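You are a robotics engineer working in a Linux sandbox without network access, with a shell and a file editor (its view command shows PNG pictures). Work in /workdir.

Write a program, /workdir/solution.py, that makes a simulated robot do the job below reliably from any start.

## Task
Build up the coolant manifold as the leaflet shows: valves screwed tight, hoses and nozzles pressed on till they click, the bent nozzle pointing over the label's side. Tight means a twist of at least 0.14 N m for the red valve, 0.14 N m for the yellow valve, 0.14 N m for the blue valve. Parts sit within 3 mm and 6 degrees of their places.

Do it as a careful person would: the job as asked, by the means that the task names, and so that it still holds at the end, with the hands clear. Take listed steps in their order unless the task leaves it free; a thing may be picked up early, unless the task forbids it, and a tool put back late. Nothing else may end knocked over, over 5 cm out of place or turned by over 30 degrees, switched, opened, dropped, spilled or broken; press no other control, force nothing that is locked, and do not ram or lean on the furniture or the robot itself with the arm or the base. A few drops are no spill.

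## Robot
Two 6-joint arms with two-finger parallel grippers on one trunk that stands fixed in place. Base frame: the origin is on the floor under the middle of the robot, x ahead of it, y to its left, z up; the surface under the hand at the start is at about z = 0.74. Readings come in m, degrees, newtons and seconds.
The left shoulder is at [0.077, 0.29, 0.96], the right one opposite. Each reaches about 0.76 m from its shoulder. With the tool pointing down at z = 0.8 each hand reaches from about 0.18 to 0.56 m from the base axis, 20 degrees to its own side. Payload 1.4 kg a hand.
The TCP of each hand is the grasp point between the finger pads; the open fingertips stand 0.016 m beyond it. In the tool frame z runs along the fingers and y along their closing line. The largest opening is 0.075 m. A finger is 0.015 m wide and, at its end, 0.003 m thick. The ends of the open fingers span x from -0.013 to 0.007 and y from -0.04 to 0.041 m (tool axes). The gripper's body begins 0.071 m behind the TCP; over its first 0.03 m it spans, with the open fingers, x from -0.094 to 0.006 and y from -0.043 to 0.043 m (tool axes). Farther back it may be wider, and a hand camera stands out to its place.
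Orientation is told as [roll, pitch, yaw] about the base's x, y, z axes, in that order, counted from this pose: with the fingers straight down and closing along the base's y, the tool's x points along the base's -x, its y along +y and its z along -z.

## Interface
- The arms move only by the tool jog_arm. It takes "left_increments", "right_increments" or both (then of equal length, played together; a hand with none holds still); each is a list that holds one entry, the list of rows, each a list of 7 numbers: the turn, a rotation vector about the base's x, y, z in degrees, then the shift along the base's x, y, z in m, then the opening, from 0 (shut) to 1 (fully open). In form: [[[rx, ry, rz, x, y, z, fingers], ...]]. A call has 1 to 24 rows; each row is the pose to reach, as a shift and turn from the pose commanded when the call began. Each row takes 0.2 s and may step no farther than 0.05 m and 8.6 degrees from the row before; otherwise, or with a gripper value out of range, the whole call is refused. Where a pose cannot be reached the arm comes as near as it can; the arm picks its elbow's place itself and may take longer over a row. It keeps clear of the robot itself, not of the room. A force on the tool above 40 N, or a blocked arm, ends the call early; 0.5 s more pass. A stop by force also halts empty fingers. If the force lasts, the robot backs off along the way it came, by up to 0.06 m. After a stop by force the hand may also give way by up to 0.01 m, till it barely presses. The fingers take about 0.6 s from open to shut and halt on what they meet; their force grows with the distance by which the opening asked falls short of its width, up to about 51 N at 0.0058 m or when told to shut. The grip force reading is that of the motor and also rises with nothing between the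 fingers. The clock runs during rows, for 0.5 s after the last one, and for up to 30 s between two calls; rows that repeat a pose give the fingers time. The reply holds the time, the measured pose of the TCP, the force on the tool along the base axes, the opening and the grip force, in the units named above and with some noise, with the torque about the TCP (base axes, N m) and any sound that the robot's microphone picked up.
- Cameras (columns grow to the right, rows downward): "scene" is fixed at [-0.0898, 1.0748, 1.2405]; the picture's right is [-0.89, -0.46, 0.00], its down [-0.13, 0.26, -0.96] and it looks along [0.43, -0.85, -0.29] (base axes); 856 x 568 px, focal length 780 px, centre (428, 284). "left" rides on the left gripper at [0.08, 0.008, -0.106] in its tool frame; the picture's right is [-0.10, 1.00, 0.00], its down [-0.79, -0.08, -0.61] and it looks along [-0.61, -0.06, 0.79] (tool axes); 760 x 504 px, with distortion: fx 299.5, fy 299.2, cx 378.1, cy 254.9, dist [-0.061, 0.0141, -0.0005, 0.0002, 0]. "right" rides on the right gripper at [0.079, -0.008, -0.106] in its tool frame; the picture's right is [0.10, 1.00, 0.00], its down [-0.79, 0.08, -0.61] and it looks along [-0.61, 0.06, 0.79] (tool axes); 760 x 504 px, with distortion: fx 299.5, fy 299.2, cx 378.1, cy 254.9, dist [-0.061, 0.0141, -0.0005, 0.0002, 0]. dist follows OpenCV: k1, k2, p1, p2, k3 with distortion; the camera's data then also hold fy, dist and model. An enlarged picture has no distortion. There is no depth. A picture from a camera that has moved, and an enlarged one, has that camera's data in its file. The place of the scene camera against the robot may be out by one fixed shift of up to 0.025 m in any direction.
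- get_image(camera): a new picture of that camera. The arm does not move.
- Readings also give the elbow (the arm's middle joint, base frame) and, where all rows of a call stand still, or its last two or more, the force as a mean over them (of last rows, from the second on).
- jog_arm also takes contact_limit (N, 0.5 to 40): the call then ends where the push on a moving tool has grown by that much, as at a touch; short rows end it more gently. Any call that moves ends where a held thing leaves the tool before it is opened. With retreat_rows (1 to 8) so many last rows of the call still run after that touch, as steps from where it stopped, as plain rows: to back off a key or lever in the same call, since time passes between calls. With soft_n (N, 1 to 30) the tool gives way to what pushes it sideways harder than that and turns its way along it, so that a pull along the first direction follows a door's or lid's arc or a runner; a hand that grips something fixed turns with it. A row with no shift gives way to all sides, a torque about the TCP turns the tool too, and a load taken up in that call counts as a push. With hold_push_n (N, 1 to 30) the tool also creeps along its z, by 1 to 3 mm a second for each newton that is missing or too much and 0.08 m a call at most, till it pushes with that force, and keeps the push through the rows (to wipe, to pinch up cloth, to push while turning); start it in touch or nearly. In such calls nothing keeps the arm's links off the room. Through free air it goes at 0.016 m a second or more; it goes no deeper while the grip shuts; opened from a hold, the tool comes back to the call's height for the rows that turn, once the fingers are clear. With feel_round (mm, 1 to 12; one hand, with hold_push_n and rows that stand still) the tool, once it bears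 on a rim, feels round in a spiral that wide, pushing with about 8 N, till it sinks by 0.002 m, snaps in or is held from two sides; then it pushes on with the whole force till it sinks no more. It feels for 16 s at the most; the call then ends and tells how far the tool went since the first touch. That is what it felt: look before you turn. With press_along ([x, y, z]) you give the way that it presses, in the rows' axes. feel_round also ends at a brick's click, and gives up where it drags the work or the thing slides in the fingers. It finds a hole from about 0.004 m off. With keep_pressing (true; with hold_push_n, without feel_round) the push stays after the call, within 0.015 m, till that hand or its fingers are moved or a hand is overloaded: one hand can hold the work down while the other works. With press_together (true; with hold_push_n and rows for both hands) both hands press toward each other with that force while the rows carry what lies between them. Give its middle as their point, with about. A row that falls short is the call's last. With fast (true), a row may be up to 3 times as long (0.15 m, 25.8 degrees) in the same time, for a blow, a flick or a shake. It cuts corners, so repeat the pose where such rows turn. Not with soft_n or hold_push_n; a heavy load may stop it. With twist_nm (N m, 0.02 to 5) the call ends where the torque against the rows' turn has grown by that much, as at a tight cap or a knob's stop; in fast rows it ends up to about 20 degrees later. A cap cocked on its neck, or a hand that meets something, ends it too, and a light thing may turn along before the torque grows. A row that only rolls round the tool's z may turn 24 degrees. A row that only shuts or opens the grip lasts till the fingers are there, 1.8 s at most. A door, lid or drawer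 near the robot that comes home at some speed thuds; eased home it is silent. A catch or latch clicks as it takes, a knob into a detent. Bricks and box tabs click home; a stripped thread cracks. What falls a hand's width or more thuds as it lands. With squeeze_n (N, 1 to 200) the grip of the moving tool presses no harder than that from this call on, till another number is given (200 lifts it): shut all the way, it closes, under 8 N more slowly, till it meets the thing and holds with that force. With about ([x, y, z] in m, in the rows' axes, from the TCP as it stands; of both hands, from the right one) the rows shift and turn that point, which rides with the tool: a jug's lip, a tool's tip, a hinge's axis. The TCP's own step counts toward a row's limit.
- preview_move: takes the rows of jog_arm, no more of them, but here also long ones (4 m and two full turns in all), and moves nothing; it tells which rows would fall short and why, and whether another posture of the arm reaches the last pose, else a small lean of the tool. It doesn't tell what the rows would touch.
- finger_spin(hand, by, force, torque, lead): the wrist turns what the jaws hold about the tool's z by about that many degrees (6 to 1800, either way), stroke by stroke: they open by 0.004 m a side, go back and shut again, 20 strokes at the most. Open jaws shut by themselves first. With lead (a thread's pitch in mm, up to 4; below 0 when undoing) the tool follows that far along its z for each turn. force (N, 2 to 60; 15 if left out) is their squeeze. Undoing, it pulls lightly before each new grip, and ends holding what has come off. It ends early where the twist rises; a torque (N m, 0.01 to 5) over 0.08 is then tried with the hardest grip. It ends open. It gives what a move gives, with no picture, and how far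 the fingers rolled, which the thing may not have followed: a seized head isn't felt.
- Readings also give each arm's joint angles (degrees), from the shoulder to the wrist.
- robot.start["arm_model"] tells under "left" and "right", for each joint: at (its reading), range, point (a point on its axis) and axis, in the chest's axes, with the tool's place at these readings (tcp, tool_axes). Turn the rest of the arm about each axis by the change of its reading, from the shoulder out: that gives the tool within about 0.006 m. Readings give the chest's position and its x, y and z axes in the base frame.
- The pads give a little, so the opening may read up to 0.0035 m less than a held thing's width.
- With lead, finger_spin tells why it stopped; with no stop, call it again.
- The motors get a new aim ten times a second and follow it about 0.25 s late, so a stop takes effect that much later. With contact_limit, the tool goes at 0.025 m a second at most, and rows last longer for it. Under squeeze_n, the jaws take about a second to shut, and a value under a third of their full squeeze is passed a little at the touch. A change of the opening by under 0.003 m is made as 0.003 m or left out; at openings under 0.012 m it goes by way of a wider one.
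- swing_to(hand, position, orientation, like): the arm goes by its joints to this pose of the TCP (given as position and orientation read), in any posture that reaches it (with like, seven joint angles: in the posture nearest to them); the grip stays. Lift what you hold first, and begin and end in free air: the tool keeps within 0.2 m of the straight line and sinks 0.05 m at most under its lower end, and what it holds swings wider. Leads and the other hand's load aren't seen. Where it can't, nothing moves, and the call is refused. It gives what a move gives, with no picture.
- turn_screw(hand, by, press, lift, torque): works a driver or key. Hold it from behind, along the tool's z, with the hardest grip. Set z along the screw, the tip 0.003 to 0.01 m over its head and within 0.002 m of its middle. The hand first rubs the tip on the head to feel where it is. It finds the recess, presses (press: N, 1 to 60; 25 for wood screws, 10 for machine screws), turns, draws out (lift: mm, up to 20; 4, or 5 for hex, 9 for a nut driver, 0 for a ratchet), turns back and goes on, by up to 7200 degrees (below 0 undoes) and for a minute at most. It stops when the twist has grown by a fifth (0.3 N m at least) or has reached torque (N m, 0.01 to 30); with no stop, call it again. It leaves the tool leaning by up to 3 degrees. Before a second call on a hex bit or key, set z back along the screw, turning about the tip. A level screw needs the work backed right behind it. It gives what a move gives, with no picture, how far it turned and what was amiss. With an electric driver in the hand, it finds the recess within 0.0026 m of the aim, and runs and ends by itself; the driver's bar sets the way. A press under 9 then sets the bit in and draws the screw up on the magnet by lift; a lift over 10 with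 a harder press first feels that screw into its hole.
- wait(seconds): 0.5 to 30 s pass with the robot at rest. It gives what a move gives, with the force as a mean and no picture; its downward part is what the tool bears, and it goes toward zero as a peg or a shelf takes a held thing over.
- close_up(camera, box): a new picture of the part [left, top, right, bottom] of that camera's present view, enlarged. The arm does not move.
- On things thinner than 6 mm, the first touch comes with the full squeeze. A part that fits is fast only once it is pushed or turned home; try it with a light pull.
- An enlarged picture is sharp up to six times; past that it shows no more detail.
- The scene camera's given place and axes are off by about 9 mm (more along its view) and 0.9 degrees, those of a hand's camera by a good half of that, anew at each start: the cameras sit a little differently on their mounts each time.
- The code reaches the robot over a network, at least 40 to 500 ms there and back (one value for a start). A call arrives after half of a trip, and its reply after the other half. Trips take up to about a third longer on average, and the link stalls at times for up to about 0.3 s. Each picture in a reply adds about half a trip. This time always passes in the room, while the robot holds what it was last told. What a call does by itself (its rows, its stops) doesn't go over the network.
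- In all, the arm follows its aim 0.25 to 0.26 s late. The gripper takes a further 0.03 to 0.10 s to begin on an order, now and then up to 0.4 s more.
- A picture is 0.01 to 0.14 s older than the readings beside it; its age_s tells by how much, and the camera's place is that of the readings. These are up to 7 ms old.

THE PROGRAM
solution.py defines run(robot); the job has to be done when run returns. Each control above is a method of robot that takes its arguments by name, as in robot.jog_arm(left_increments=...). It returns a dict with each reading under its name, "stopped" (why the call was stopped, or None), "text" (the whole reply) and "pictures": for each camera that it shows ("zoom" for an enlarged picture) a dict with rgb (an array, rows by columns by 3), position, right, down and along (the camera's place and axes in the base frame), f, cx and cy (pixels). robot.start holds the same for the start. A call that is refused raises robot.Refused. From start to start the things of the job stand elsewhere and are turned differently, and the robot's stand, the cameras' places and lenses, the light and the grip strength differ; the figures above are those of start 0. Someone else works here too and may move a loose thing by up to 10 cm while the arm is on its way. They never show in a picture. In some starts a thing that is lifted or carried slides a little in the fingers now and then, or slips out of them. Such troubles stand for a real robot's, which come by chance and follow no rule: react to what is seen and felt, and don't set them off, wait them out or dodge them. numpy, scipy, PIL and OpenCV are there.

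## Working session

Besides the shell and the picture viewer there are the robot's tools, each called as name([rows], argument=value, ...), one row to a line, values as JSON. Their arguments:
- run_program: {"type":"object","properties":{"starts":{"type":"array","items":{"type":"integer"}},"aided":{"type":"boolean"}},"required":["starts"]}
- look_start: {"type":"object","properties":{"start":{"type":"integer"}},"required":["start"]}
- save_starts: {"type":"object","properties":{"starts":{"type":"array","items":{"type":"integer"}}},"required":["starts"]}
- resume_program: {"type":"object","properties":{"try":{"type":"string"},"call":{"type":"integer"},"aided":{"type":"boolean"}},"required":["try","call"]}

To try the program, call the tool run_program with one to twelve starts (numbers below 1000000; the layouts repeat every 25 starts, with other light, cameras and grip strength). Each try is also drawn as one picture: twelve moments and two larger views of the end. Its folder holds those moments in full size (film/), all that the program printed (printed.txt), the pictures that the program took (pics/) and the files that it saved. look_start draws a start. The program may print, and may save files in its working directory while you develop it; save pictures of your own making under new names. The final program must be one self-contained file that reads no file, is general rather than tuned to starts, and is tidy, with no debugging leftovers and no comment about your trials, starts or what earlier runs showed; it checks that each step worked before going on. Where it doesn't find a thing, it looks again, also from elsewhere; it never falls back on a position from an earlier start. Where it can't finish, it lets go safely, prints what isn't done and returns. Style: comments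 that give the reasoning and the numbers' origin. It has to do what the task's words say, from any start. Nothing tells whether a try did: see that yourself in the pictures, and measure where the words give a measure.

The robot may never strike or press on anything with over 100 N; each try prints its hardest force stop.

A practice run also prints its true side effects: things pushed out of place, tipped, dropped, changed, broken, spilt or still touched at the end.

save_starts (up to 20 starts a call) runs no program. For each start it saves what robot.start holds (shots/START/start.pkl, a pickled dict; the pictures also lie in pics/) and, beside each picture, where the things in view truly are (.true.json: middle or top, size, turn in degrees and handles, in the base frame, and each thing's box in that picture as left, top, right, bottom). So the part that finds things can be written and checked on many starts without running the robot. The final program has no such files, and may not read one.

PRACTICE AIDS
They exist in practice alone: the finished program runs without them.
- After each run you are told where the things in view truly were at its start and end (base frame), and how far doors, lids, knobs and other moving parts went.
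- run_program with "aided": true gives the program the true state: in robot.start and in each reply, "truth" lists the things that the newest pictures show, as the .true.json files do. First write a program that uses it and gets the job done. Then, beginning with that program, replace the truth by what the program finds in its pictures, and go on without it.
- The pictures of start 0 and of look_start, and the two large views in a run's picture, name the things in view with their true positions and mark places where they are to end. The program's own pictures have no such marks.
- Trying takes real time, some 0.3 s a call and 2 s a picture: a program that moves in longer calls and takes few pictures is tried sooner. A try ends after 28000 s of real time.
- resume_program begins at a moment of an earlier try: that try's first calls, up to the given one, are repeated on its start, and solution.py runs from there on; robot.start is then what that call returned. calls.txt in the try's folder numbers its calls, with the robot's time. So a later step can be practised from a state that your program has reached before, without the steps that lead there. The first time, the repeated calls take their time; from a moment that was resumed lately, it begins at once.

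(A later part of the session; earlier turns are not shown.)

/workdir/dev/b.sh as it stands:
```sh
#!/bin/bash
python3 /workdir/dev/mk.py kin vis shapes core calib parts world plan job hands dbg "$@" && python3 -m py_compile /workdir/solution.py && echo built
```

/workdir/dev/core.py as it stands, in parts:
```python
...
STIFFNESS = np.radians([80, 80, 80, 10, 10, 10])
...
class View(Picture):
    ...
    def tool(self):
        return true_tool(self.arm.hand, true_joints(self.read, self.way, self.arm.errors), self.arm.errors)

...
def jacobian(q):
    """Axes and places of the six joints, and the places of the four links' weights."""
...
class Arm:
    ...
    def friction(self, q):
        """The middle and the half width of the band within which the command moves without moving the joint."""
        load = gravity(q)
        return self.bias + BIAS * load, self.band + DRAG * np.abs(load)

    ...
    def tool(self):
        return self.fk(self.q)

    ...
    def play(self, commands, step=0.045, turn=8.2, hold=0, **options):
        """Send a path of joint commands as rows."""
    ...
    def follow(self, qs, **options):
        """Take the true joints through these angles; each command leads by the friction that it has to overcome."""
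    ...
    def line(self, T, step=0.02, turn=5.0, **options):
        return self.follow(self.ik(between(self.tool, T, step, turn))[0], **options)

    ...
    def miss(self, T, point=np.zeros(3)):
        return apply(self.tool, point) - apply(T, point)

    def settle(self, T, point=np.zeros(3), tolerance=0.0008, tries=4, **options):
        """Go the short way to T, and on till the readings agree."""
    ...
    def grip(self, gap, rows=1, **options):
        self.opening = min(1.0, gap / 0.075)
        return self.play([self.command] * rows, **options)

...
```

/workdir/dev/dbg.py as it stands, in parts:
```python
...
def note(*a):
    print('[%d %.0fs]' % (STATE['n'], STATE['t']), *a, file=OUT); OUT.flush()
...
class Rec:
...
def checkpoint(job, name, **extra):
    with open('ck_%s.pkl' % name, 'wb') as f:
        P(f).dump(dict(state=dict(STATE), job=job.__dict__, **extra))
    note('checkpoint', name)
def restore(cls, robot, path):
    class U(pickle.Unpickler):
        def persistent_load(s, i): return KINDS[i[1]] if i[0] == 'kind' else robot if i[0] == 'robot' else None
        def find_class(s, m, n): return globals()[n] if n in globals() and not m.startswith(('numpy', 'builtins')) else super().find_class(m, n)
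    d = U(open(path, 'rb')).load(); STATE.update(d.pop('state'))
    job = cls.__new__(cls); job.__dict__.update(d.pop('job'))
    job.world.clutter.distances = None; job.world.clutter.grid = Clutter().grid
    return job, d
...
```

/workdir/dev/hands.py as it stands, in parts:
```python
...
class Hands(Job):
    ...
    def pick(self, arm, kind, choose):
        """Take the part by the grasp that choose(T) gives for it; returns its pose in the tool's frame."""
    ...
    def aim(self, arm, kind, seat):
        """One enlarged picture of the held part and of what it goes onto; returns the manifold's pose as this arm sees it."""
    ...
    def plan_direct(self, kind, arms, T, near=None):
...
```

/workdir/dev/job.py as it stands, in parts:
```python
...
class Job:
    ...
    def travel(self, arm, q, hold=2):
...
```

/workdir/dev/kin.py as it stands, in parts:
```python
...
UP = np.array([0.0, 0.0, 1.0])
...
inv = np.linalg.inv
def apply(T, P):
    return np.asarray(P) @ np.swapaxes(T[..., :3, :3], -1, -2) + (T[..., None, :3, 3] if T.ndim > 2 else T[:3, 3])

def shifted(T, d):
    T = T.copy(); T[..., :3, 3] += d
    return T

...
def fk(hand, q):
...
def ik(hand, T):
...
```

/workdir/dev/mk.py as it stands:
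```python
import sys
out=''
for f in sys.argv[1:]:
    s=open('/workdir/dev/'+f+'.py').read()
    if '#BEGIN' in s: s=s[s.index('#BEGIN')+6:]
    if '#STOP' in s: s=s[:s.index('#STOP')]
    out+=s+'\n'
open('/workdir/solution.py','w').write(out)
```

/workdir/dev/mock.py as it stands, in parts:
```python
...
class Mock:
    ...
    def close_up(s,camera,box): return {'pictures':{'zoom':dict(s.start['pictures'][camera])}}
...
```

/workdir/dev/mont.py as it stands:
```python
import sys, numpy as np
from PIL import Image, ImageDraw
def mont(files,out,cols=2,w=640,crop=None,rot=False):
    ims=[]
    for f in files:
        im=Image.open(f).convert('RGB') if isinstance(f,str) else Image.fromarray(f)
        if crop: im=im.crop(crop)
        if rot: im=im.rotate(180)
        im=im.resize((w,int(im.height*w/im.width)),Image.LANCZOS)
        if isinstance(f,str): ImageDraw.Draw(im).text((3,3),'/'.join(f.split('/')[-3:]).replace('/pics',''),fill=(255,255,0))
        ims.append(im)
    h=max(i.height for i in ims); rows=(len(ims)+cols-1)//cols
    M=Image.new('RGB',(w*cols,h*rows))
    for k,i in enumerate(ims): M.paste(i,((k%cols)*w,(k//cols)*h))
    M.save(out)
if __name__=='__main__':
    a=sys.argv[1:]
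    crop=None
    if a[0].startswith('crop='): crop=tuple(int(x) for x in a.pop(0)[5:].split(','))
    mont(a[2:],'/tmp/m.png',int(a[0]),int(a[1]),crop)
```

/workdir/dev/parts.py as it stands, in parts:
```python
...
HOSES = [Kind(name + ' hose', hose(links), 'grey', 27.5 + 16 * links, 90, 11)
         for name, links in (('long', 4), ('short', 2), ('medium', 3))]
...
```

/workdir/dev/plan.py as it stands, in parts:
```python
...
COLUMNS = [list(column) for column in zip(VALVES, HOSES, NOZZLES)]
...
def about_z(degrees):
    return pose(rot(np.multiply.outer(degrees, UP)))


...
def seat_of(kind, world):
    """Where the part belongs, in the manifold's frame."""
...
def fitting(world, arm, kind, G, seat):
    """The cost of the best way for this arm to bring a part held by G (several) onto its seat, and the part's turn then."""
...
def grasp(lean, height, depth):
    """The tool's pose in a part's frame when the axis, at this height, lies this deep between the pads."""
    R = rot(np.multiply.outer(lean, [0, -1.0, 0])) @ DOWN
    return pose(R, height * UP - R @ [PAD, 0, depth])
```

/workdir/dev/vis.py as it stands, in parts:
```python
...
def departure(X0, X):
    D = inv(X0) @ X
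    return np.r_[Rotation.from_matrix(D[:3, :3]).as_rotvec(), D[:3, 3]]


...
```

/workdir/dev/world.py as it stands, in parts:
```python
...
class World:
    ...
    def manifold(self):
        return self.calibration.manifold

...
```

```bash
cd /workdir; grep -A6 -E '^### (156|163|164|170|171) ' runs/024_start2/replies.txt | cut -c1-900; grep -i -E 'sound|click|crack|hear|micro' runs/024_start2/replies.txt | head; cat runs/024_start2/printed.txt | head; cat shots/2/pics/*scene.true.json | head -c 2500
```

```text
### 156 jog_arm {} 
 time: 344.6
left_position: [0.532, -0.0508, 0.8167]
left_orientation: [0.1, -51.5, -96.0]
left_force: [-1.4, 0.1, -1.1]
left_torque: [-0.03, 0.22, 0.14]
left_finger_gap: 0.0213
--
### 163 jog_arm {} 
 time: 361.6
left_position: [0.5303, -0.0501, 0.8136]
left_orientation: [-0.1, -50.4, -57.5]
left_force: [-0.8, 1.4, -0.3]
left_torque: [-0.17, 0.06, 0.25]
left_finger_gap: 0.0213
--
### 164 jog_arm {} 
 time: 364.0
left_position: [0.5318, -0.0546, 0.8167]
left_orientation: [1.6, -51.9, -97.7]
left_force: [-1.9, -0.8, -1.5]
left_torque: [-0.02, 0.16, 0.13]
left_finger_gap: 0.0213
--
### 170 jog_arm {} 
 time: 379.3
left_position: [0.5303, -0.05, 0.8136]
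left_orientation: [-0.4, -50.6, -57.1]
left_force: [-2.1, 1.8, 1.1]
left_torque: [-0.15, 0.03, 0.29]
left_finger_gap: 0.0213
--
### 171 jog_arm {} 
 time: 381.7
left_position: [0.5319, -0.0546, 0.8169]
left_orientation: [1.8, -52.0, -97.9]
left_force: [-2.6, 0.1, 0.1]
left_torque: [-0.02, 0.2, 0.16]
left_finger_gap: 0.0211
{"time_s": 0.0, "things": [{"name": "red valve", "centre": [0.33, 0.248, 0.753], "size": [0.028, 0.028, 0.061], "yaw": 64.0, "tilt": 97, "foot_top_z": [0.73, 0.776], "box": [220, 276, 262, 294]}, {"name": "long jointed hose", "centre": [0.644, -0.34, 0.798], "size": [0.022, 0.022, 0.092], "yaw": -63.0, "tilt": 0, "foot_top_z": [0.752, 0.844], "box": [652, 353, 684, 440]}, {"name": "jet nozzle", "centre": [0.451, -0.064, 0.748], "size": [0.022, 0.022, 0.045], "yaw": 175.0, "tilt": 104, "foot_top_z": [0.73, 0.767], "box": [372, 349, 409, 368]}, {"name": "yellow valve", "centre": [0.446, 0.356, 0.753], "size": [0.028, 0.028, 0.061], "yaw": -123.0, "tilt": 97, "foot_top_z": [0.735, 0.77], "box": [287, 241, 307, 264]}, {"name": "short jointed hose", "centre": [0.454, -0.282, 0.751], "size": [0.022, 0.022, 0.06], "yaw": 132.0, "tilt": 90, "foot_top_z": [0.74, 0.762], "box": [441, 433, 504, 465]}, {"name": "fan nozzle", "centre": [0.476, -0.393, 0.749], "size": [0.032, 0.022, 0.043], "yaw": -67.0, "tilt": 104, "foot_top_z": [0.733, 0.765], "box": [526, 489, 579, 543]}, {"name": "blue valve", "centre": [0.467, 0.045, 0.753], "size": [0.028, 0.028, 0.061], "yaw": -65.0, "tilt": 97, "foot_top_z": [0.733, 0.773], "box": [359, 304, 384, 335]}, {"name": "medium jointed hose", "centre": [0.656, -0.103, 0.751], "size": [0.022, 0.022, 0.076], "yaw": 66.0, "tilt": 90, "foot_top_z": [0.736, 0.766], "box": [516, 330, 576, 347]}, {"name": "bent nozzle", "centre": [0.451,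 0.141, 0.749], "size": [0.022, 0.033, 0.038], "yaw": -104.0, "tilt": 100, "foot_top_z": [0.731, 0.766], "box": [324, 286, 349, 310]}, {"name": "valve block", "centre": [0.52, 0.28, 0.748], "size": [0.17, 0.044, 0.016], "yaw": -90.0, "tilt": 0, "foot_top_z": [0.74, 0.756], "box": [324, 242, 382, 287]}, {"name": "hose board", "centre": [0.617, -0.286, 0.751], "size": [0.18, 0.06, 0.023], "yaw": -63.0, "tilt": 0, "foot_top_z": [0.74, 0.763], "box": [523, 378, 703, 468]}, {"name": "leaflet", "centre": [0.721, 0.229, 0.873], "size": [0.42, 0.193, 0.265], "yaw": -84.0, "tilt": 0, "foot_top_z": [0.74, 1.005], "box": [367, 87, 597, 314]}]}
```

```bash
cd /workdir; rm -f /tmp/m.png; python3 dev/mont.py 3 520 runs/024_start2/v077_gauge.jpg runs/024_start2/v145_gauge.jpg runs/024_start2/v167_gauge.jpg runs/024_start2/film/*08*.png runs/024_start2/film/*10*.png  runs/024_start2/film/*11*.png; ls runs/024_start2/film
```

```text
00_0s.png
01_19s.png
02_48s.png
03_66s.png
04_104s.png
05_122s.png
06_154s.png
07_185s.png
08_231s.png
09_277s.png
10_345s.png
11_384s.png
```

View /tmp/m.png

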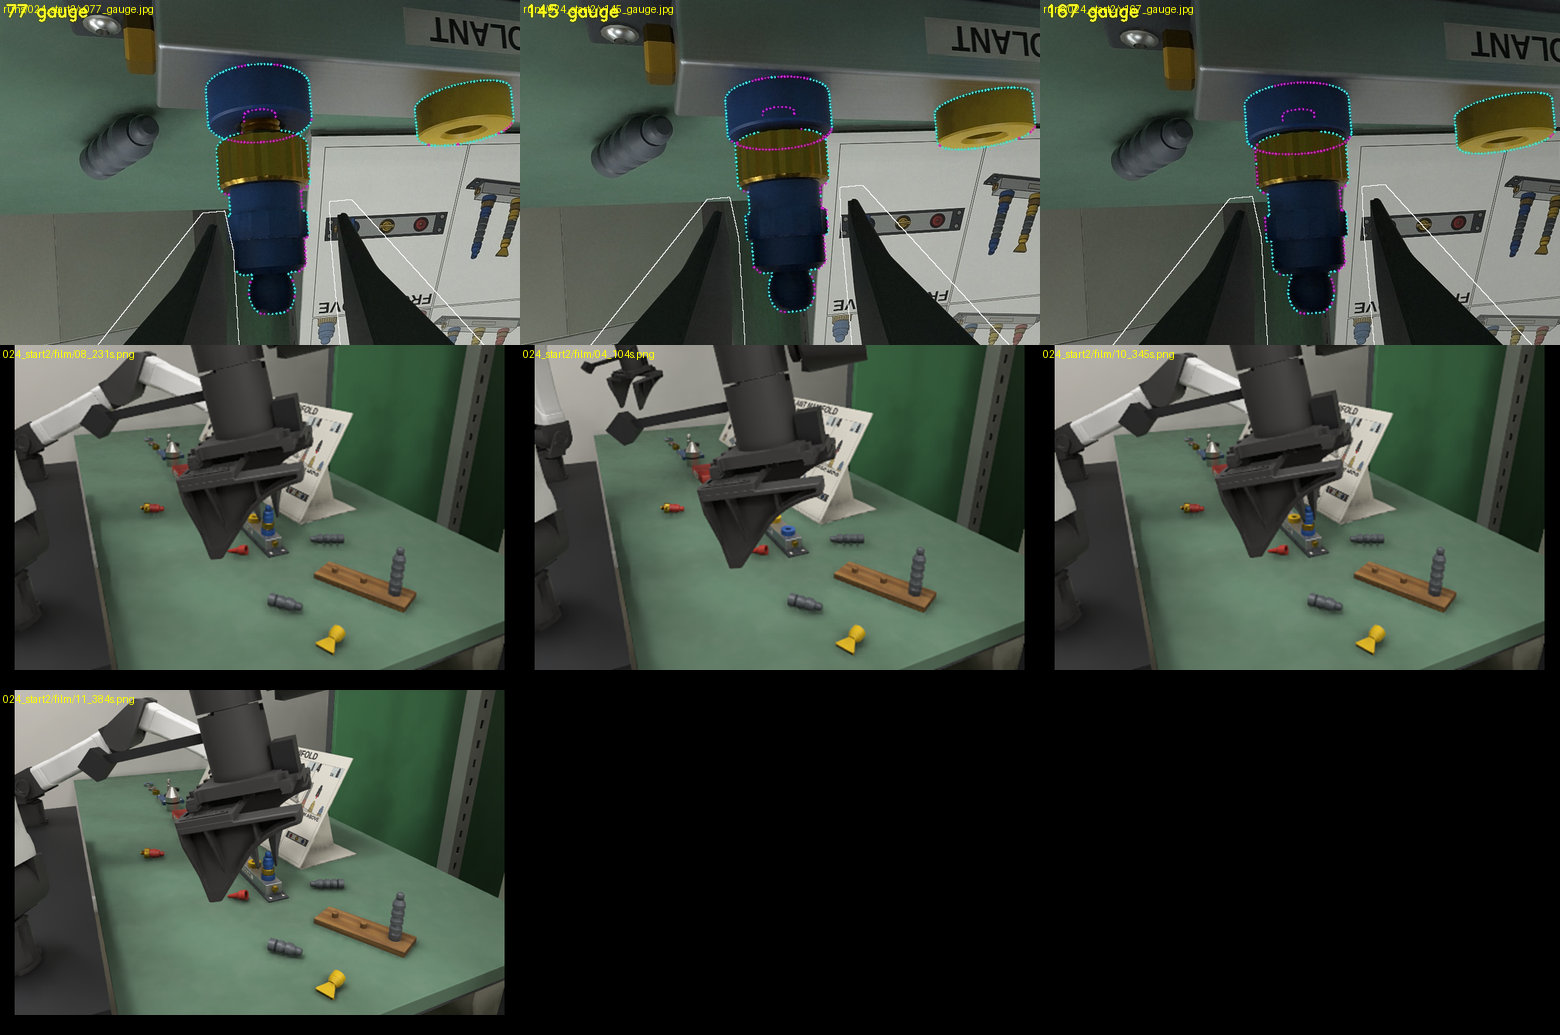

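```bash
cd /workdir; grep -A22 -E '^### (170) ' runs/024_start2/replies.txt | cut -c1-400; awk '!/^(time|left_|right_|chest|###|$)/' runs/024_start2/replies.txt | cut -c1-200 | sort | uniq -c | sort -rn | head -20
```

```text
### 170 jog_arm {} 
 time: 379.3
left_position: [0.5303, -0.05, 0.8136]
left_orientation: [-0.4, -50.6, -57.1]
left_force: [-2.1, 1.8, 1.1]
left_torque: [-0.15, 0.03, 0.29]
left_finger_gap: 0.0213
left_gripper_force: 15.7
left_joint angles: [32.4, 49.7, 0.0, 84.5, -2.0, 70.8, -16.3]
left_elbow: [0.247, 0.1811, 1.131]
right_position: [0.2851, -0.4618, 1.0107]
right_orientation: [-0.8, -13.4, -36.3]
right_force: [0.3, 0.0, 0.6]
right_torque: [0.0, -0.01, -0.02]
right_finger_gap: 0.075
right_gripper_force: 0.0
right_joint angles: [-35.2, -1.3, 0.0, 98.1, 69.8, 91.1, 1.0]
right_elbow: [0.0711, -0.308, 1.2239]
left joints allow a turn about the tool's z of: [100.0, -140.0]
chest position: [-0.0, 0.0001, 0.96]
chest axes: [[1.0, 0.0, 0.0], [0.0, 1.0, 0.0], [0.0, 0.0, 1.0]]
### 171 jog_arm {} 
 time: 381.7
     37 left joints allow a turn about the tool's z of: [30.0, -60.0]
     20 left joints allow a turn about the tool's z of: [50.0, -30.0]
     12 left joints allow a turn about the tool's z of: [130.0, -100.0]
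     12 left joints allow a turn about the tool's z of: [100.0, -140.0]
      7  2.15 times; it has an f, cx and cy of its own
      4 left joints allow a turn about the tool's z of: [50.0, -20.0]
      2 left joints allow a turn about the tool's z of: [170.0, -70.0]
      2  2.13 times; it has an f, cx and cy of its own
      2  2.10 times; it has an f, cx and cy of its own
      1 left joints allow a turn about the tool's z of: [170.0, -60.0]
      1  time: 383.5
      1  time: 381.7
      1  time: 379.3
      1  time: 376.9
      1  time: 374.3
      1  time: 370.6
      1  time: 365.6
      1  time: 364.0
      1  time: 361.6
      1  time: 359.2
```

```bash
cd /workdir/dev; cat > x5.py <<'E'
CK='/workdir/runs/024_start2/ck_s9.pkl'
def wrench(arm,p):
    r=arm.latest; t=np.array(r[arm.hand+'_torque'])
    return np.r_[arm.force,t+np.cross(arm.tool[:3,3]-p,arm.force)]
def truth(robot,arm,name):
    r=robot.close_up(camera=arm.hand,box=[200,100,560,400])
    t=r.get('truth'); 
    if isinstance(t,dict): t=t.get('things',t)
    for x in t:
        if x['name']==name: return x['yaw'],x['centre'],x['tilt'],{k:v for k,v in x.items() if k not in('name','centre','size','yaw','tilt','foot_top_z','box')}
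def go(robot):
    J,d=restore(Hands,robot,CK); kind=d['kind']; arm=[a for a in J.arms if a.hand==d['hand']][0]; M=d['M']; h=d['h']
    base=seat_of(kind,J.world)
    V=M@shifted(base,h*UP); lean,a,b=50,20,-95
    G=grasp(lean,0.040,0.005)
    at=lambda hd,dz=0: shifted(V@about_z(np.asarray(hd,float))@G,np.multiply.outer(dz,UP))
    for n,(sq,b) in enumerate([(15,-95),(15,-40),(22,-40),(30,-40),(40,-40),(200,-60),(200,-95)]):
        arm.settle(at(a),tolerance=0.0012,tries=2)
        arm.grip(0.0,rows=4,squeeze_n=sq); note('grip',sq,arm.gap,J.latest[arm.hand+'_gripper_force'],wrench(arm,V[:3,3]),truth(robot,arm,kind.name))
        hs=np.arange(a,b-1,-10.0)[1:]
        for h1 in hs:
            r=arm.follow(arm.ik(at([h1+5,h1],np.full(2,-0.0015)))[0],hold=2)
            note('  ',round(h1),wrench(arm,V[:3,3]),(arm.command-arm.read),r['stopped'],truth(robot,arm,kind.name),[(k,r[k]) for k in r if 'sound' in k or 'hear' in k])
        arm.grip(0.038,rows=2); note('open',truth(robot,arm,kind.name))
        arm.follow(arm.ik(at(np.linspace(hs[-1],a,int(abs(hs[-1]-a)/7.5)+2)))[0],hold=2)
        if n==0: V=M@base
E
./b.sh x5
```

```text
built
```

resume_program(try="024_start2", call=152, aided=true)

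```text
start 2: the program crashed; ended at 334 s after 0 calls; force stops 0; side effects: none; picture: runs/025_start2/film.png
truly, at the start (base frame, m): red valve middle [0.33, 0.248, 0.753], turned 64.0 degrees; long jointed hose middle [0.644, -0.34, 0.798], turned -63.0 degrees; jet nozzle middle [0.451, -0.064, 0.748], turned 175.0 degrees; yellow valve middle [0.446, 0.356, 0.753], turned -123.0 degrees; short jointed hose middle [0.454, -0.282, 0.751], turned 132.0 degrees; fan nozzle middle [0.476, -0.393, 0.749], turned -67.0 degrees; blue valve middle [0.467, 0.045, 0.753], turned -65.0 degrees; medium jointed hose middle [0.656, -0.103, 0.751], turned 66.0 degrees; bent nozzle middle [0.451, 0.141, 0.749], turned -104.0 degrees; valve block middle [0.52, 0.28, 0.748], turned -90.0 degrees; hose board middle [0.617, -0.286, 0.751], turned -63.0 degrees; leaflet middle [0.721, 0.229, 0.873], turned -84.0 degrees
truly, at the end (base frame, m): red valve middle [0.33, 0.248, 0.753], turned 64.0 degrees; long jointed hose middle [0.644, -0.34, 0.798], turned -63.0 degrees; jet nozzle middle [0.451, -0.064, 0.748], turned 175.0 degrees; short jointed hose middle [0.454, -0.282, 0.751], turned 132.0 degrees; fan nozzle middle [0.476, -0.393, 0.749], turned -67.0 degrees; blue valve middle [0.53, -0.055, 0.804], turned -90.0 degrees; medium jointed hose middle [0.656, -0.103, 0.751], turned 66.0 degrees; hose board middle [0.617, -0.286, 0.751], turned -63.0 degrees; leaflet middle [0.721, 0.229, 0.873], turned -84.0 degrees; valve block middle [0.52, 0.28, 0.748], turned -90.0 degrees
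Traceback (most recent call last):
KeyError: 'run'
```

```bash
cd /workdir/dev; cat >> dbg.py <<'E'
def run(robot):
    try: go(Rec(robot))
    except Exception: note(traceback.format_exc())
E
./b.sh x5
```

```text
built
```

resume_program(try="024_start2", call=152, aided=true)

```text
start 2: the program ran to its end; ended at 550 s after 151 calls; force stops 0; side effects: none; picture: runs/026_start2/film.png
truly, at the start (base frame, m): red valve middle [0.33, 0.248, 0.753], turned 64.0 degrees; long jointed hose middle [0.644, -0.34, 0.798], turned -63.0 degrees; jet nozzle middle [0.451, -0.064, 0.748], turned 175.0 degrees; yellow valve middle [0.446, 0.356, 0.753], turned -123.0 degrees; short jointed hose middle [0.454, -0.282, 0.751], turned 132.0 degrees; fan nozzle middle [0.476, -0.393, 0.749], turned -67.0 degrees; blue valve middle [0.467, 0.045, 0.753], turned -65.0 degrees; medium jointed hose middle [0.656, -0.103, 0.751], turned 66.0 degrees; bent nozzle middle [0.451, 0.141, 0.749], turned -104.0 degrees; valve block middle [0.52, 0.28, 0.748], turned -90.0 degrees; hose board middle [0.617, -0.286, 0.751], turned -63.0 degrees; leaflet middle [0.721, 0.229, 0.873], turned -84.0 degrees
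truly, at the end (base frame, m): red valve middle [0.33, 0.248, 0.753], turned 64.0 degrees; long jointed hose middle [0.644, -0.34, 0.798], turned -63.0 degrees; jet nozzle middle [0.451, -0.064, 0.748], turned 175.0 degrees; short jointed hose middle [0.454, -0.282, 0.751], turned 132.0 degrees; fan nozzle middle [0.476, -0.393, 0.749], turned -67.0 degrees; blue valve middle [0.53, -0.055, 0.804], turned -178.0 degrees; medium jointed hose middle [0.656, -0.103, 0.751], turned 66.0 degrees; hose board middle [0.617, -0.286, 0.751], turned -63.0 degrees; leaflet middle [0.721, 0.229, 0.873], turned -84.0 degrees; valve block middle [0.52, 0.28, 0.748], turned -90.0 degrees
```

```bash
cd /workdir; d=$(ls -d runs/* | tail -1); cat $d/out.txt | cut -c1-220;  awk '!/^(time|left_|right_|chest|###|$| time|left joints)/' $d/replies.txt | cut -c1-200 | sort | uniq -c | sort -rn | head
```

```text
[154 337s] grip 15 0.0211 15.4 [-0.9  -0.4   0.8  -0.02 -0.   -0.05] (-90.0, [0.53, -0.055, 0.804], 0, {})
[156 340s]    10 [ 1.4  -0.1   0.2  -0.22 -0.03  0.08] [ 0.06 -2.02  1.57 -2.36  2.6   1.46] None (-101.0, [0.53, -0.055, 0.804], 0, {}) []
[158 342s]    0 [ 0.7   0.4   0.4  -0.24 -0.04  0.02] [ 0.11 -1.81  1.25 -1.99  2.64  1.58] None (-110.0, [0.53, -0.055, 0.804], 0, {}) []
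[160 345s]    -10 [ 0.8   0.2   1.1  -0.24 -0.01  0.08] [ 0.08 -1.8   1.37 -2.21  2.36  1.4 ] None (-120.0, [0.53, -0.055, 0.804], 0, {}) []
[162 347s]    -20 [ 0.5  -0.3   0.8  -0.22 -0.02  0.07] [ 0.11 -1.73  1.3  -2.1   2.47  1.5 ] None (-130.0, [0.53, -0.055, 0.804], 0, {}) []
[164 350s]    -30 [ 1.    1.    0.8  -0.21  0.02  0.07] [-0.02 -1.63  1.28 -2.01  1.86  1.14] None (-141.0, [0.53, -0.055, 0.804], 0, {}) []
[166 352s]    -40 [-0.6   1.5  -0.5  -0.32 -0.01  0.09] [-0.02 -1.63 -1.26  1.14  2.02  1.31] None (-151.0, [0.53, -0.055, 0.804], 0, {}) []
[168 355s]    -50 [-0.4   0.6   0.3  -0.08  0.15  0.19] [-0.01  1.89 -1.29  1.12  2.24  1.6 ] None (-160.0, [0.53, -0.055, 0.804], 0, {}) []
[170 357s]    -60 [-2.    2.7   0.2  -0.31 -0.01  0.27] [-0.09  1.81 -1.32  1.55  2.05  1.97] None (-167.0, [0.53, -0.055, 0.804], 0, {}) []
[172 360s]    -70 [-2.    1.8   0.   -0.22  0.02  0.23] [-0.06  1.82 -1.45  1.88  2.28  2.01] None (-169.0, [0.53, -0.055, 0.804], 0, {}) []
[174 362s]    -80 [-2.    1.5   0.   -0.15  0.1   0.3 ] [ 0.    1.67 -1.05  1.71  2.24  2.22] None (-174.0, [0.53, -0.055, 0.804], 0, {}) []
[176 365s]    -90 [-1.5  -0.2   0.2  -0.03  0.18  0.16] [-0.04  1.97 -1.8   2.82  1.84  2.15] None (-177.0, [0.53, -0.055, 0.804], 0, {}) []
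[178 367s] open (-177.0, [0.53, -0.055, 0.804], 0, {})
[183 379s] grip 15 0.0213 14.0 [-1.    2.    0.9  -0.11 -0.06  0.02] (-177.0, [0.53, -0.055, 0.804], 0, {})
[185 382s]    10 [ 0.3  -2.6   2.1  -0.07 -0.09  0.29] [ 0.26 -1.98  1.25 -2.78  2.39  2.18] None (-178.0, [0.53, -0.055, 0.804], 0, {}) []
[187 384s]    0 [ 0.7  -0.2  -0.3  -0.07  0.02  0.22] [ 0.24 -1.83  1.04 -2.57  1.94  1.71] None (-178.0, [0.53, -0.055, 0.804], 0, {}) []
[189 386s]    -10 [-0.5  -1.    1.5  -0.04 -0.05  0.23] [ 0.31 -1.86  1.22 -3.25  2.23  1.99] None (-178.0, [0.53, -0.055, 0.804], 0, {}) []
[191 389s]    -20 [ 0.4  -0.4   0.9  -0.12  0.07  0.24] [ 0.16 -1.9   1.07 -2.87  1.94  1.79] None (-178.0, [0.53, -0.055, 0.804], 0, {}) []
[193 391s]    -30 [ 1.7   0.   -0.3  -0.14  0.13  0.18] [ 0.1  -2.14  0.99 -2.45  2.16  1.92] None (-178.0, [0.53, -0.055, 0.804], 0, {}) []
[195 394s]    -40 [-0.1   0.2  -2.7  -0.18  0.01  0.21] [ 0.03 -2.43 -0.92  1.03  2.13  1.84] None (-178.0, [0.53, -0.055, 0.804], 0, {}) []
[197 396s] open (-178.0, [0.53, -0.055, 0.804], 0, {})
[202 407s] grip 22 0.0211 17.5 [ 0.1   0.9   0.3  -0.03  0.06 -0.01] (-178.0, [0.53, -0.055, 0.804], 0, {})
[204 409s]    10 [ 0.4  -1.7   0.   -0.07 -0.06  0.28] [ 0.29 -1.73  0.68 -2.3   2.71  2.2 ] None (-178.0, [0.53, -0.055, 0.804], 0, {}) []
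[206 412s]    0 [-0.3  -1.7   0.5  -0.06 -0.05  0.27] [ 0.28 -1.66  1.08 -3.18  2.24  2.07] None (-178.0, [0.53, -0.055, 0.804], 0, {}) []
[208 414s]    -10 [-1.    0.9   1.6  -0.23 -0.09  0.25] [ 0.42 -1.56  0.91 -2.78  2.97  2.24] None (-178.0, [0.53, -0.055, 0.804], 0, {}) []
[210 417s]    -20 [-0.5  -0.2   1.   -0.15 -0.04  0.3 ] [ 0.26 -1.51  1.04 -2.72  2.43  2.14] None (-178.0, [0.53, -0.055, 0.804], 0, {}) []
[212 419s]    -30 [-0.2   0.    1.4  -0.12  0.03  0.26] [ 0.13 -1.59  0.86 -1.7   2.41  2.08] None (-178.0, [0.53, -0.055, 0.804], 0, {}) []
[214 422s]    -40 [ 2.2  -0.3  -2.7  -0.18  0.09  0.28] [-0.05 -1.82 -0.94  2.02  2.18  2.15] None (-178.0, [0.53, -0.055, 0.804], 0, {}) []
[216 424s] open (-178.0, [0.53, -0.055, 0.804], 0, {})
[220 432s] grip 30 0.0209 27.9 [-0.6   2.7  -0.3  -0.04  0.09 -0.05] (-178.0, [0.53, -0.055, 0.804], 0, {})
[222 435s]    10 [-0.1  -0.6   0.6  -0.18 -0.1   0.44] [ 0.26 -1.87  1.14 -2.55  3.09  2.69] None (-178.0, [0.53, -0.055, 0.804], 0, {}) []
[224 438s]    0 [-0.1  -0.6   1.8  -0.18 -0.09  0.4 ] [ 0.34 -1.65  0.79 -2.01  3.24  2.53] None (-178.0, [0.53, -0.055, 0.804], 0, {}) []
[226 440s]    -10 [ 0.1  -0.9   0.9  -0.09 -0.02  0.41] [ 0.29 -1.53  0.73 -1.89  3.05  2.57] None (-178.0, [0.53, -0.055, 0.804], 0, {}) []
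[228 443s]    -20 [-0.1   0.5   0.9  -0.23 -0.05  0.37] [ 0.12 -1.52  0.99 -2.02  2.87  2.63] None (-178.0, [0.53, -0.055, 0.804], 0, {}) []
[230 445s]    -30 [ 1.1  -1.3  -0.3  -0.16  0.1   0.37] [ 0.11 -1.73  1.22 -1.42  3.05  2.65] None (-178.0, [0.53, -0.055, 0.804], 0, {}) []
[232 448s]    -40 [ 2.3  -2.4  -3.7  -0.11  0.07  0.51] [ 0.07 -2.02 -0.73  1.73  3.04  3.21] None (-178.0, [0.53, -0.055, 0.804], 0, {}) []
[234 450s] open (-178.0, [0.53, -0.055, 0.804], 0, {})
[238 458s] grip 40 0.0209 37.0 [-1.1   0.9   0.8  -0.12 -0.08 -0.08] (-178.0, [0.53, -0.055, 0.804], 0, {})
[240 461s]    10 [ 0.9  -1.4   0.9  -0.1  -0.02  0.5 ] [ 0.03 -1.51  0.91 -1.83  2.85  2.78] None (-178.0, [0.53, -0.055, 0.804], 0, {}) []
[242 464s]    0 [ 0.9  -1.2   1.1  -0.06  0.    0.45] [ 0.08 -1.78  1.45 -2.15  3.52  3.03] None (-178.0, [0.53, -0.055, 0.804], 0, {}) []
[244 466s]    -10 [-0.3  -0.8   2.5  -0.1  -0.06  0.51] [ 0.08 -1.6   1.24 -1.87  3.52  2.89] None (-178.0, [0.53, -0.055, 0.804], 0, {}) []
[246 469s]    -20 [ 0.3  -0.1   2.1  -0.22 -0.02  0.48] [ 0.1  -1.46  0.87 -1.16  3.52  3.02] None (-178.0, [0.53, -0.055, 0.804], 0, {}) []
[248 471s]    -30 [ 0.8  -1.7   1.6  -0.13  0.06  0.45] [ 0.02 -1.62  1.25 -0.82  3.07  2.92] None (-178.0, [0.53, -0.055, 0.804], 0, {}) []
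[250 474s]    -40 [ 2.9  -2.4  -4.7  -0.07  0.12  0.55] [-0.07 -1.94 -0.78  1.86  3.23  3.61] None (-178.0, [0.53, -0.055, 0.804], 0, {}) []
[252 476s] open (-178.0, [0.53, -0.055, 0.804], 0, {})
[256 484s] grip 200 0.0207 57.7 [-0.8   3.4  -0.1  -0.16  0.1  -0.1 ] (-178.0, [0.53, -0.055, 0.804], 0, {})
[258 486s]    10 [ 0.9  -2.9   1.    0.11  0.1   0.96] [ 0.18 -1.6   0.91 -1.54  3.71  4.14] None (-178.0, [0.53, -0.055, 0.804], 0, {}) []
[260 489s]    0 [-1.4  -0.5   2.5  -0.21 -0.11  0.69] [ 0.34 -1.44  1.02 -2.19  3.59  3.86] None (-178.0, [0.53, -0.055, 0.804], 0, {}) []
[262 491s]    -10 [-1.1  -0.6   2.5  -0.16  0.    0.77] [ 0.43 -1.31  1.15 -2.17  3.93  4.12] None (-178.0, [0.53, -0.055, 0.804], 0, {}) []
[264 494s]    -20 [-1.8  -1.7   2.3  -0.01 -0.11  0.92] [ 0.47 -1.4   1.59 -2.52  4.49  4.87] None (-178.0, [0.53, -0.055, 0.804], 0, {}) []
[266 496s]    -30 [-0.3  -0.9   1.6  -0.01  0.    0.78] [ 0.29 -1.24  1.16 -1.11  3.5   3.82] None (-178.0, [0.53, -0.055, 0.804], 0, {}) []
[268 499s]    -40 [-0.7  -0.9  -2.9  -0.12 -0.07  0.89] [ 0.17 -1.06 -1.4   1.43  4.01  4.66] None (-178.0, [0.53, -0.055, 0.804], 0, {}) []
[270 501s]    -50 [-3.7   2.8   1.3  -0.2  -0.09  0.71] [-0.05  2.16 -1.83  1.32  3.21  3.87] None (-178.0, [0.53, -0.055, 0.804], 0, {}) []
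[272 504s]    -60 [-3.9   1.1   2.    0.01 -0.13  1.04] [-0.02  2.31 -1.29  0.93  3.94  4.86] None (-178.0, [0.53, -0.055, 0.804], 0, {}) []
[274 506s] open (-178.0, [0.53, -0.055, 0.804], 0, {})
[278 515s] grip 200 0.0207 58.2 [-1.8   2.4   0.4  -0.13 -0.   -0.07] (-178.0, [0.53, -0.055, 0.804], 0, {})
[280 517s]    10 [-0.8  -1.7   2.5  -0.08 -0.02  0.95] [ 0.27 -1.71  1.62 -2.53  3.83  4.53] None (-178.0, [0.53, -0.055, 0.804], 0, {}) []
[282 520s]    0 [-0.9  -1.8   0.9  -0.12 -0.08  0.76] [ 0.32 -1.45  1.23 -2.16  3.72  3.97] None (-178.0, [0.53, -0.055, 0.804], 0, {}) []
[284 522s]    -10 [-1.5  -1.    1.5  -0.15 -0.08  0.82] [ 0.4  -1.56  1.71 -2.54  4.31  4.47] None (-178.0, [0.53, -0.055, 0.804], 0, {}) []
[286 525s]    -20 [-1.   -0.7   2.5  -0.09 -0.08  0.85] [ 0.42 -1.44  1.27 -2.25  4.19  4.63] None (-178.0, [0.53, -0.055, 0.804], 0, {}) []
[288 527s]    -30 [-1.4  -0.6   1.6  -0.06 -0.09  0.76] [ 0.29 -1.34  1.25 -1.63  3.71  4.  ] None (-178.0, [0.53, -0.055, 0.804], 0, {}) []
[290 530s]    -40 [-0.2  -0.4  -2.8  -0.1  -0.02  0.94] [ 0.15 -1.26 -1.43  1.23  3.96  4.65] None (-178.0, [0.53, -0.055, 0.804], 0, {}) []
[292 532s]    -50 [-3.3   2.    1.7  -0.22 -0.05  0.72] [ 0.01  1.91 -1.32  0.96  3.22  3.96] None (-178.0, [0.53, -0.055, 0.804], 0, {}) []
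[294 535s]    -60 [-4.9   1.2   2.   -0.06 -0.16  1.06] [ 0.06  2.16 -1.54  1.09  4.27  5.16] None (-178.0, [0.53, -0.055, 0.804], 0, {}) []
[296 537s]    -70 [-3.6   1.9   1.   -0.19 -0.08  0.74] [ 0.02  2.06 -1.27  1.47  3.19  4.3 ] None (-178.0, [0.53, -0.055, 0.804], 0, {}) []
[298 540s]    -80 [-1.4  -0.4   0.7   0.04  0.27  0.7 ] [ 0.04  2.02 -1.67  2.49  3.3   4.77] None (-178.0, [0.53, -0.055, 0.804], 0, {}) []
[300 542s]    -90 [-1.6  -0.8  -0.3   0.02  0.29  0.63] [-0.02  1.87 -1.44  2.47  2.56  4.56] None (-178.0, [0.53, -0.055, 0.804], 0, {}) []
[302 545s] open (-178.0, [0.53, -0.055, 0.804], 0, {})
     68  1.62 times; it has an f, cx and cy of its own
```

```bash
cd /workdir/dev; sed -i 's/return 0.0278 if kind.family == .valve. and height < 0.034 else 0.0248 if kind.family == .valve. else 0.022/return 0.0278 if kind.family == "valve" and height < 0.024 else 0.022/' plan.py; grep -n "def width_of" -A1 plan.py
cat > x6.py <<'E'
CK='/workdir/runs/024_start2/ck_s11.pkl'
def go(robot):
    J,d=restore(Hands,robot,CK); kind=d['kind']; arm=[a for a in J.arms if a.hand==d['hand']][0]; M=d['M']
    J.world.built[kind]=seat_of(kind,J.world)
    arm.grip(0.04,squeeze_n=200)
    arm.line(shifted(arm.tool,0.06*UP))
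    for k,T in J.world.loose.items(): note(k.name,apply(T,k.middle),T[:3,2])
    plans=[]
    for k in HOSES:
        for c in COLUMNS: c[1]=None
        COLUMNS[2][1]=k
        p=J.plan_direct(k,J.arms,J.world.loose[k]); note(k.name,p and (p[0],p[1].hand,p[5])); 
        if p: plans.append((p,k))
    p,kind=min(plans,key=lambda x:x[0][0]); arm=p[1]; COLUMNS[2][1]=kind
    J.pick(arm,kind,lambda T,near=None: J.plan_direct(kind,[arm],T,near)[2:5])
    checkpoint(J,'picked',kind=kind,hand=arm.hand)
    seat=seat_of(kind,J.world)
    c,turn=fitting(J.world,arm,kind,inv(J.held[kind])[None],J.world.manifold@seat); note('fitting',c,turn)
    seat=seat@about_z(turn[0])
    J.travel(arm,arm.ik(shifted(J.world.manifold@seat@inv(J.held[kind]),0.04*UP))[0],hold=1)
    M=J.world.manifold
    for h in (0.024,0.016):
        H=J.held[kind]; T=shifted(M@seat@inv(H),h*UP)
        arm.settle(T,H[:3,3],tolerance=0.003 if h>0.02 else 0.001); note('settled',1000*arm.miss(T,H[:3,3]))
        M=J.aim(arm,kind,seat)
        note('part in seat frame',1000*departure(M@seat,arm.tool@J.held[kind]))
    checkpoint(J,'over',kind=kind,hand=arm.hand,M=M,seat=seat)
    H=J.held[kind]
    for h in (0.013,0.010,0.007,0.004,0.001,-0.002):
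        T=shifted(M@seat@inv(H),h*UP); arm.settle(T,H[:3,3],tolerance=0.0008,tries=3 if h>0.012 else 1)
        note(h,'part in seat frame',1000*departure(M@seat,arm.tool@H),arm.force,arm.way,J.latest['stopped'])
    M=J.aim(arm,kind,seat); note('part in seat frame',1000*departure(M@seat,arm.tool@J.held[kind]))
    checkpoint(J,'in',kind=kind,hand=arm.hand,M=M,seat=seat)
E
./b.sh x6
```

```text
24:def width_of(kind, height):
25-    return 0.0278 if kind.family == "valve" and height < 0.024 else 0.022
built
```

resume_program(try="024_start2", call=167)

```text
start 2: the program ran to its end; ended at 423 s after 28 calls; force stops 0; side effects: coolant hose1 is still touched; picture: runs/027_start2/film.png
truly, at the start (base frame, m): red valve middle [0.33, 0.248, 0.753], turned 64.0 degrees; long jointed hose middle [0.644, -0.34, 0.798], turned -63.0 degrees; jet nozzle middle [0.451, -0.064, 0.748], turned 175.0 degrees; yellow valve middle [0.446, 0.356, 0.753], turned -123.0 degrees; short jointed hose middle [0.454, -0.282, 0.751], turned 132.0 degrees; fan nozzle middle [0.476, -0.393, 0.749], turned -67.0 degrees; blue valve middle [0.467, 0.045, 0.753], turned -65.0 degrees; medium jointed hose middle [0.656, -0.103, 0.751], turned 66.0 degrees; bent nozzle middle [0.451, 0.141, 0.749], turned -104.0 degrees; valve block middle [0.52, 0.28, 0.748], turned -90.0 degrees; hose board middle [0.617, -0.286, 0.751], turned -63.0 degrees; leaflet middle [0.721, 0.229, 0.873], turned -84.0 degrees
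truly, at the end (base frame, m): red valve middle [0.33, 0.248, 0.753], turned 64.0 degrees; long jointed hose middle [0.644, -0.34, 0.798], turned -63.0 degrees; jet nozzle middle [0.451, -0.064, 0.748], turned 175.0 degrees; yellow valve middle [0.446, 0.356, 0.753], turned -123.0 degrees; short jointed hose middle [0.531, -0.054, 0.852], turned -90.0 degrees; fan nozzle middle [0.476, -0.393, 0.749], turned -67.0 degrees; blue valve middle [0.53, -0.055, 0.804], turned -178.0 degrees; medium jointed hose middle [0.656, -0.103, 0.751], turned 66.0 degrees; bent nozzle middle [0.451, 0.141, 0.749], turned -104.0 degrees; hose board middle [0.617, -0.286, 0.751], turned -63.0 degrees; leaflet middle [0.721, 0.229, 0.873], turned -84.0 degrees; scrap tray middle [0.51, 0.51, 0.754], turned -90.0 degrees; valve block middle [0.52, 0.28, 0.748], turned -90.0 degrees; cone head middle [0.49, 0.67, 0.784], turned -90.0 degrees
```

```bash
cd /workdir; d=$(ls -d runs/* | tail -1); cat $d/out.txt | cut -c1-220;  awk '!/^(time|left_|right_|chest|###|$| time|left joints|right joints)/' $d/replies.txt | cut -c1-200 | sort | uniq -c | sort -rn | head
```

```text
[169 374s] red valve [0.33 0.25 0.75] [ 0.95 -0.26 -0.16]
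[169 374s] yellow valve [0.44 0.36 0.75] [-0.53 -0.83 -0.16]
[169 374s] long hose [ 0.68 -0.34  0.75] [ 0.98 -0.19  0.02]
[169 374s] short hose [ 0.45 -0.28  0.75] [ 0.68 -0.74 -0.02]
[169 374s] medium hose [ 0.65 -0.1   0.75] [-0.91  0.41  0.01]
[169 374s] jet nozzle [ 0.45 -0.06  0.75] [-0.69  0.68 -0.24]
[169 374s] fan nozzle [ 0.47 -0.39  0.75] [-0.88 -0.39 -0.26]
[169 374s] bent nozzle [0.44 0.15 0.75] [-0.89 -0.43 -0.17]
[169 374s] long hose None
[169 374s] short hose (np.float64(25.483545455188334), 'right', np.float64(70.0))
[169 374s] medium hose None
[172 383s] sight short hose True [0.78 0.87 1.  ] [ 1.4 -0.8 -0.7]
[174 388s] down [ 0.5 -0.7 -1. ] None [-3.  -0.2  0.7]
[175 390s] down [ 3.5 -1.2  2.6] None [-1.   0.6  0.5]
[177 393s] down [ 0.1  0.8 -0.9] None [-1.1 -0.3 -0.1]
[178 395s] shut 0.0213 0.022 58.1 [-2.9  0.2  3.2]
[179 397s] lifted 0.0213 None
[180 397s] held short hose 0.98 [-2.6 16.9 -0.  -0.6  0.1 -0.2] [ 3.1 14.5  0.2  0.7  0.1  0.1]
[180 397s] checkpoint picked
[180 397s] fitting [10.91] [90.]
[182 405s] settled [-1.07  0.69  0.03]
[183 405s] held short hose 1.0 [-3.  -7.  -0.   0.6  0.1  0.2] [ 4.5 21.2  0.2  1.   0.1  0.2]
[183 405s] aim 0.87 [-0.1 11.6  0.2  0.4  1.7 -0.6] [13.5  5.9 13.9  0.1  1.1  0.2]
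[183 405s] part in seat frame [-13.01  -8.5   11.06  -0.4    1.77  24.84]
[185 409s] settled [ 0.25  0.34 -0.05]
[186 409s] held short hose 1.0 [-2.7 -4.3 -0.   0.1  0.1 -0. ] [ 4.1 19.6  0.2  0.9  0.1  0.2]
[186 409s] aim 0.96 [ 0.6 14.3  0.4  0.7  2.1 -0.6] [13.   5.  13.9  0.1  0.9  0.2]
[186 409s] part in seat frame [ -4.76 -13.61   4.79   0.09   0.26  15.89]
[186 409s] checkpoint over
[189 414s] 0.013 part in seat frame [-5.22 -3.9   4.34 -0.39 -1.17 13.  ] [-2.2  0.6  0.3] [ 0.67  0.95 -1.    1.    0.86 -0.69] None
[190 416s] 0.01 part in seat frame [-5.26 -3.9   3.82 -0.53 -1.41 12.83] [-3.  -0.1 -0.4] [ 1.    1.   -1.    1.    0.85 -0.71] None
[191 418s] 0.007 part in seat frame [ 3.02 -2.36  4.02 -0.27 -0.38  8.25] [-1.6  0.1  0.7] [ 1.    1.   -1.    1.    0.84 -1.  ] None
[192 419s] 0.004 part in seat frame [11.31  4.12  9.22 -0.59  0.37  1.72] [-4.1 -0.2  0. ] [ 1.    0.9  -0.57  0.3   0.76 -0.76] None
[193 421s] 0.001 part in seat frame [ 1.42  7.8  12.71 -0.34 -0.09  1.2 ] [-2.5  0.2 -0.2] [ 1.    0.89 -0.53  0.19  0.86 -0.59] None
[194 422s] -0.002 part in seat frame [14.32  7.76  7.87  0.08  0.19  0.09] [-2.2 -2.5  0.6] [ 1.    1.   -0.44 -1.    0.85  0.62] None
[195 422s] held short hose 0.79 [-2.2  2.3 -0.  -0.4  0.1 -0.2] [ 3.5 17.2  0.2  0.9  0.1  0.3]
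[195 422s] aim 0.69 [ 0.2  4.5  0.4  0.1  1.9 -1.3] [13.9  9.1 13.9  0.2  1.   0.3]
[195 422s] part in seat frame [24.65  9.74  7.96 -0.03 -0.4   0.61]
[195 422s] checkpoint in
      1  3.68 times; it has an f, cx and cy of its own
      1  3.16 times; it has an f, cx and cy of its own
      1  2.25 times; it has an f, cx and cy of its own
      1  1.82 times; it has an f, cx and cy of its own
      1  1.62 times; it has an f, cx and cy of its own
```

```bash
cd /workdir; rm -f /tmp/m.png; python3 dev/mont.py 2 760 runs/027_start2/v172_sight.jpg runs/027_start2/v180_held.jpg runs/027_start2/v186_aim.jpg runs/027_start2/v195_aim.jpg
```

```text
(no output)
```

View /tmp/m.png

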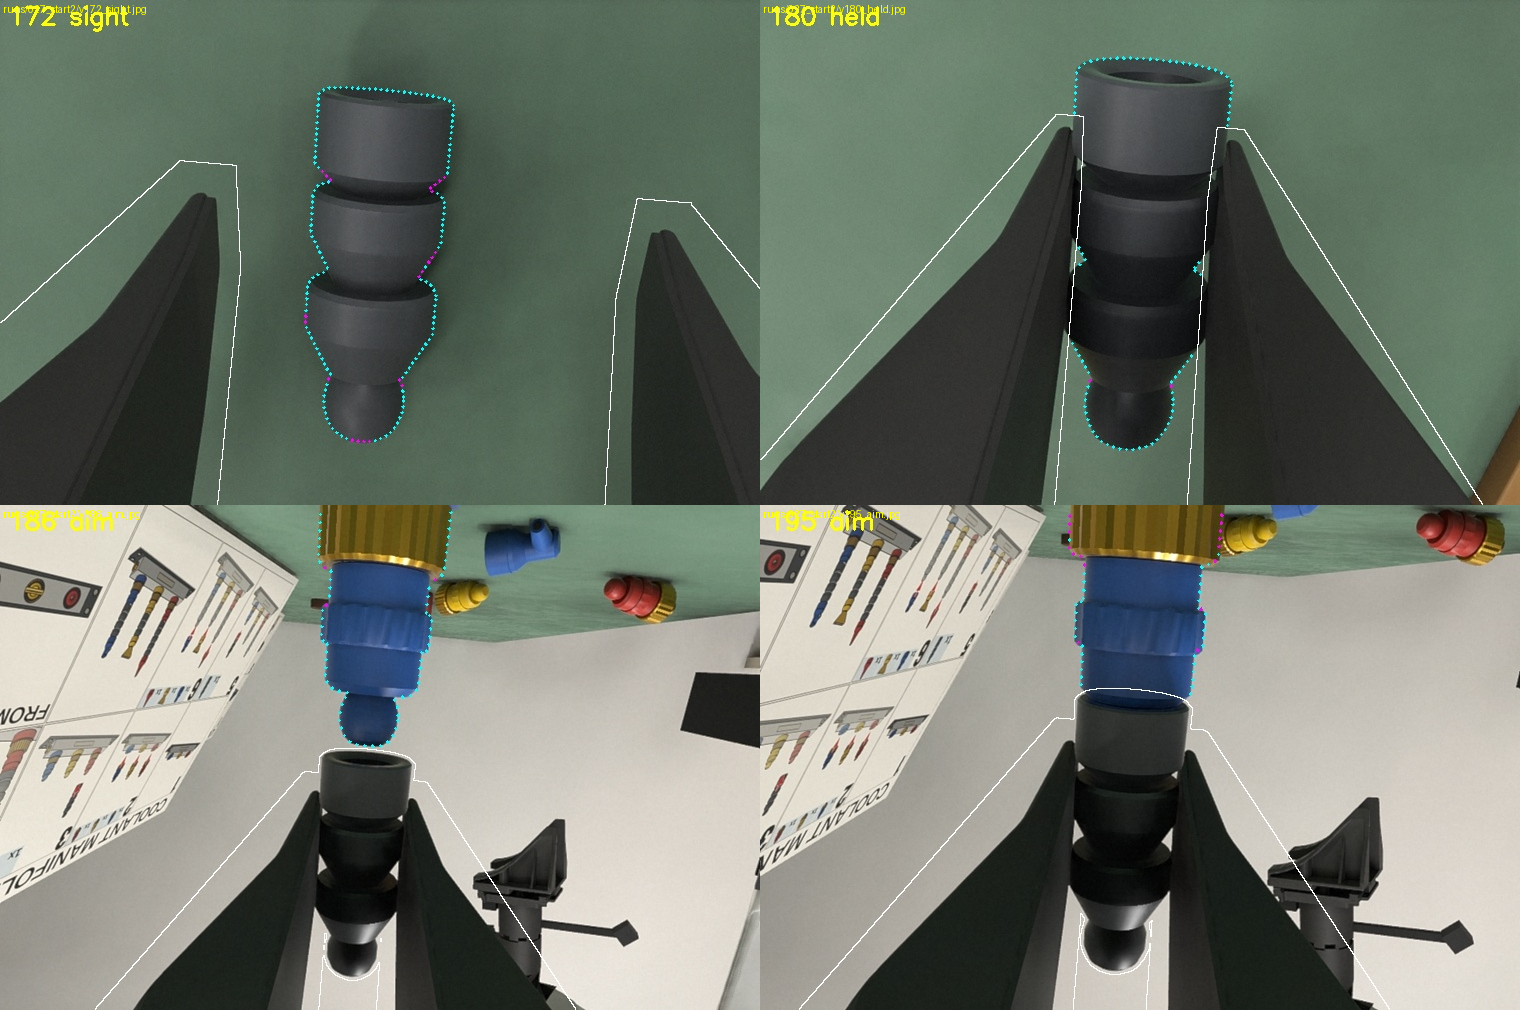

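```bash
cd /workdir/dev; cat > x7.py <<'E'
CK='/workdir/runs/027_start2/ck_in.pkl'
def truth(robot,arm,name):
    r=robot.close_up(camera=arm.hand,box=[200,100,560,400])
    t=r.get('truth'); 
    if isinstance(t,dict): t=t.get('things',t)
    for x in t or []:
        if x['name'].split()[0]==name.split()[0] and x['name'].split()[-1]==name.split()[-1]: return x['yaw'],x['centre'],x['tilt']
def extra(r):
    return {k:r[k] for k in r if not k.startswith(('left','right','chest','time','text','pictures','truth')) and r[k]}
def go(robot):
    J,d=restore(Hands,robot,CK); kind=d['kind']; arm=[a for a in J.arms if a.hand==d['hand']][0]; M=d['M']; seat=d['seat']
    H=J.held[kind]; T=M@seat@inv(H); q0=arm.ik(T)[0]
    axes,places,_=jacobian(q0); p=T[:3,:3]@H[:3,3]
    Jv=np.cross(axes,p-places)   # 6x3
    per=-(Jv@UP)/STIFFNESS
    note('deg per N',per, 'tcp mm per N', 1000*(fk(arm.hand,q0+per)[0]-fk(arm.hand,q0)[0])[:3,3])
    off=arm.q-arm.read
    mid,band=arm.friction(q0)
    for F in (2,4,6,8,10,12,14,16,18,20,23,26,30):
        cmd=q0-off+mid+np.sign(per)*band*np.minimum(1,np.abs(per)/0.1)+per*F
        r=arm.play([cmd],hold=2)
        note(F,'part',1000*departure(M@seat,arm.tool@H),arm.force,arm.gap,extra(r),truth(robot,arm,kind.name))
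        if r['stopped']: break
    arm.play([q0-off+mid],hold=2)
    note('back',1000*departure(M@seat,arm.tool@H),arm.force,arm.gap,truth(robot,arm,kind.name))
    J.aim(arm,kind,seat)
E
./b.sh x7
```

```text
built
```

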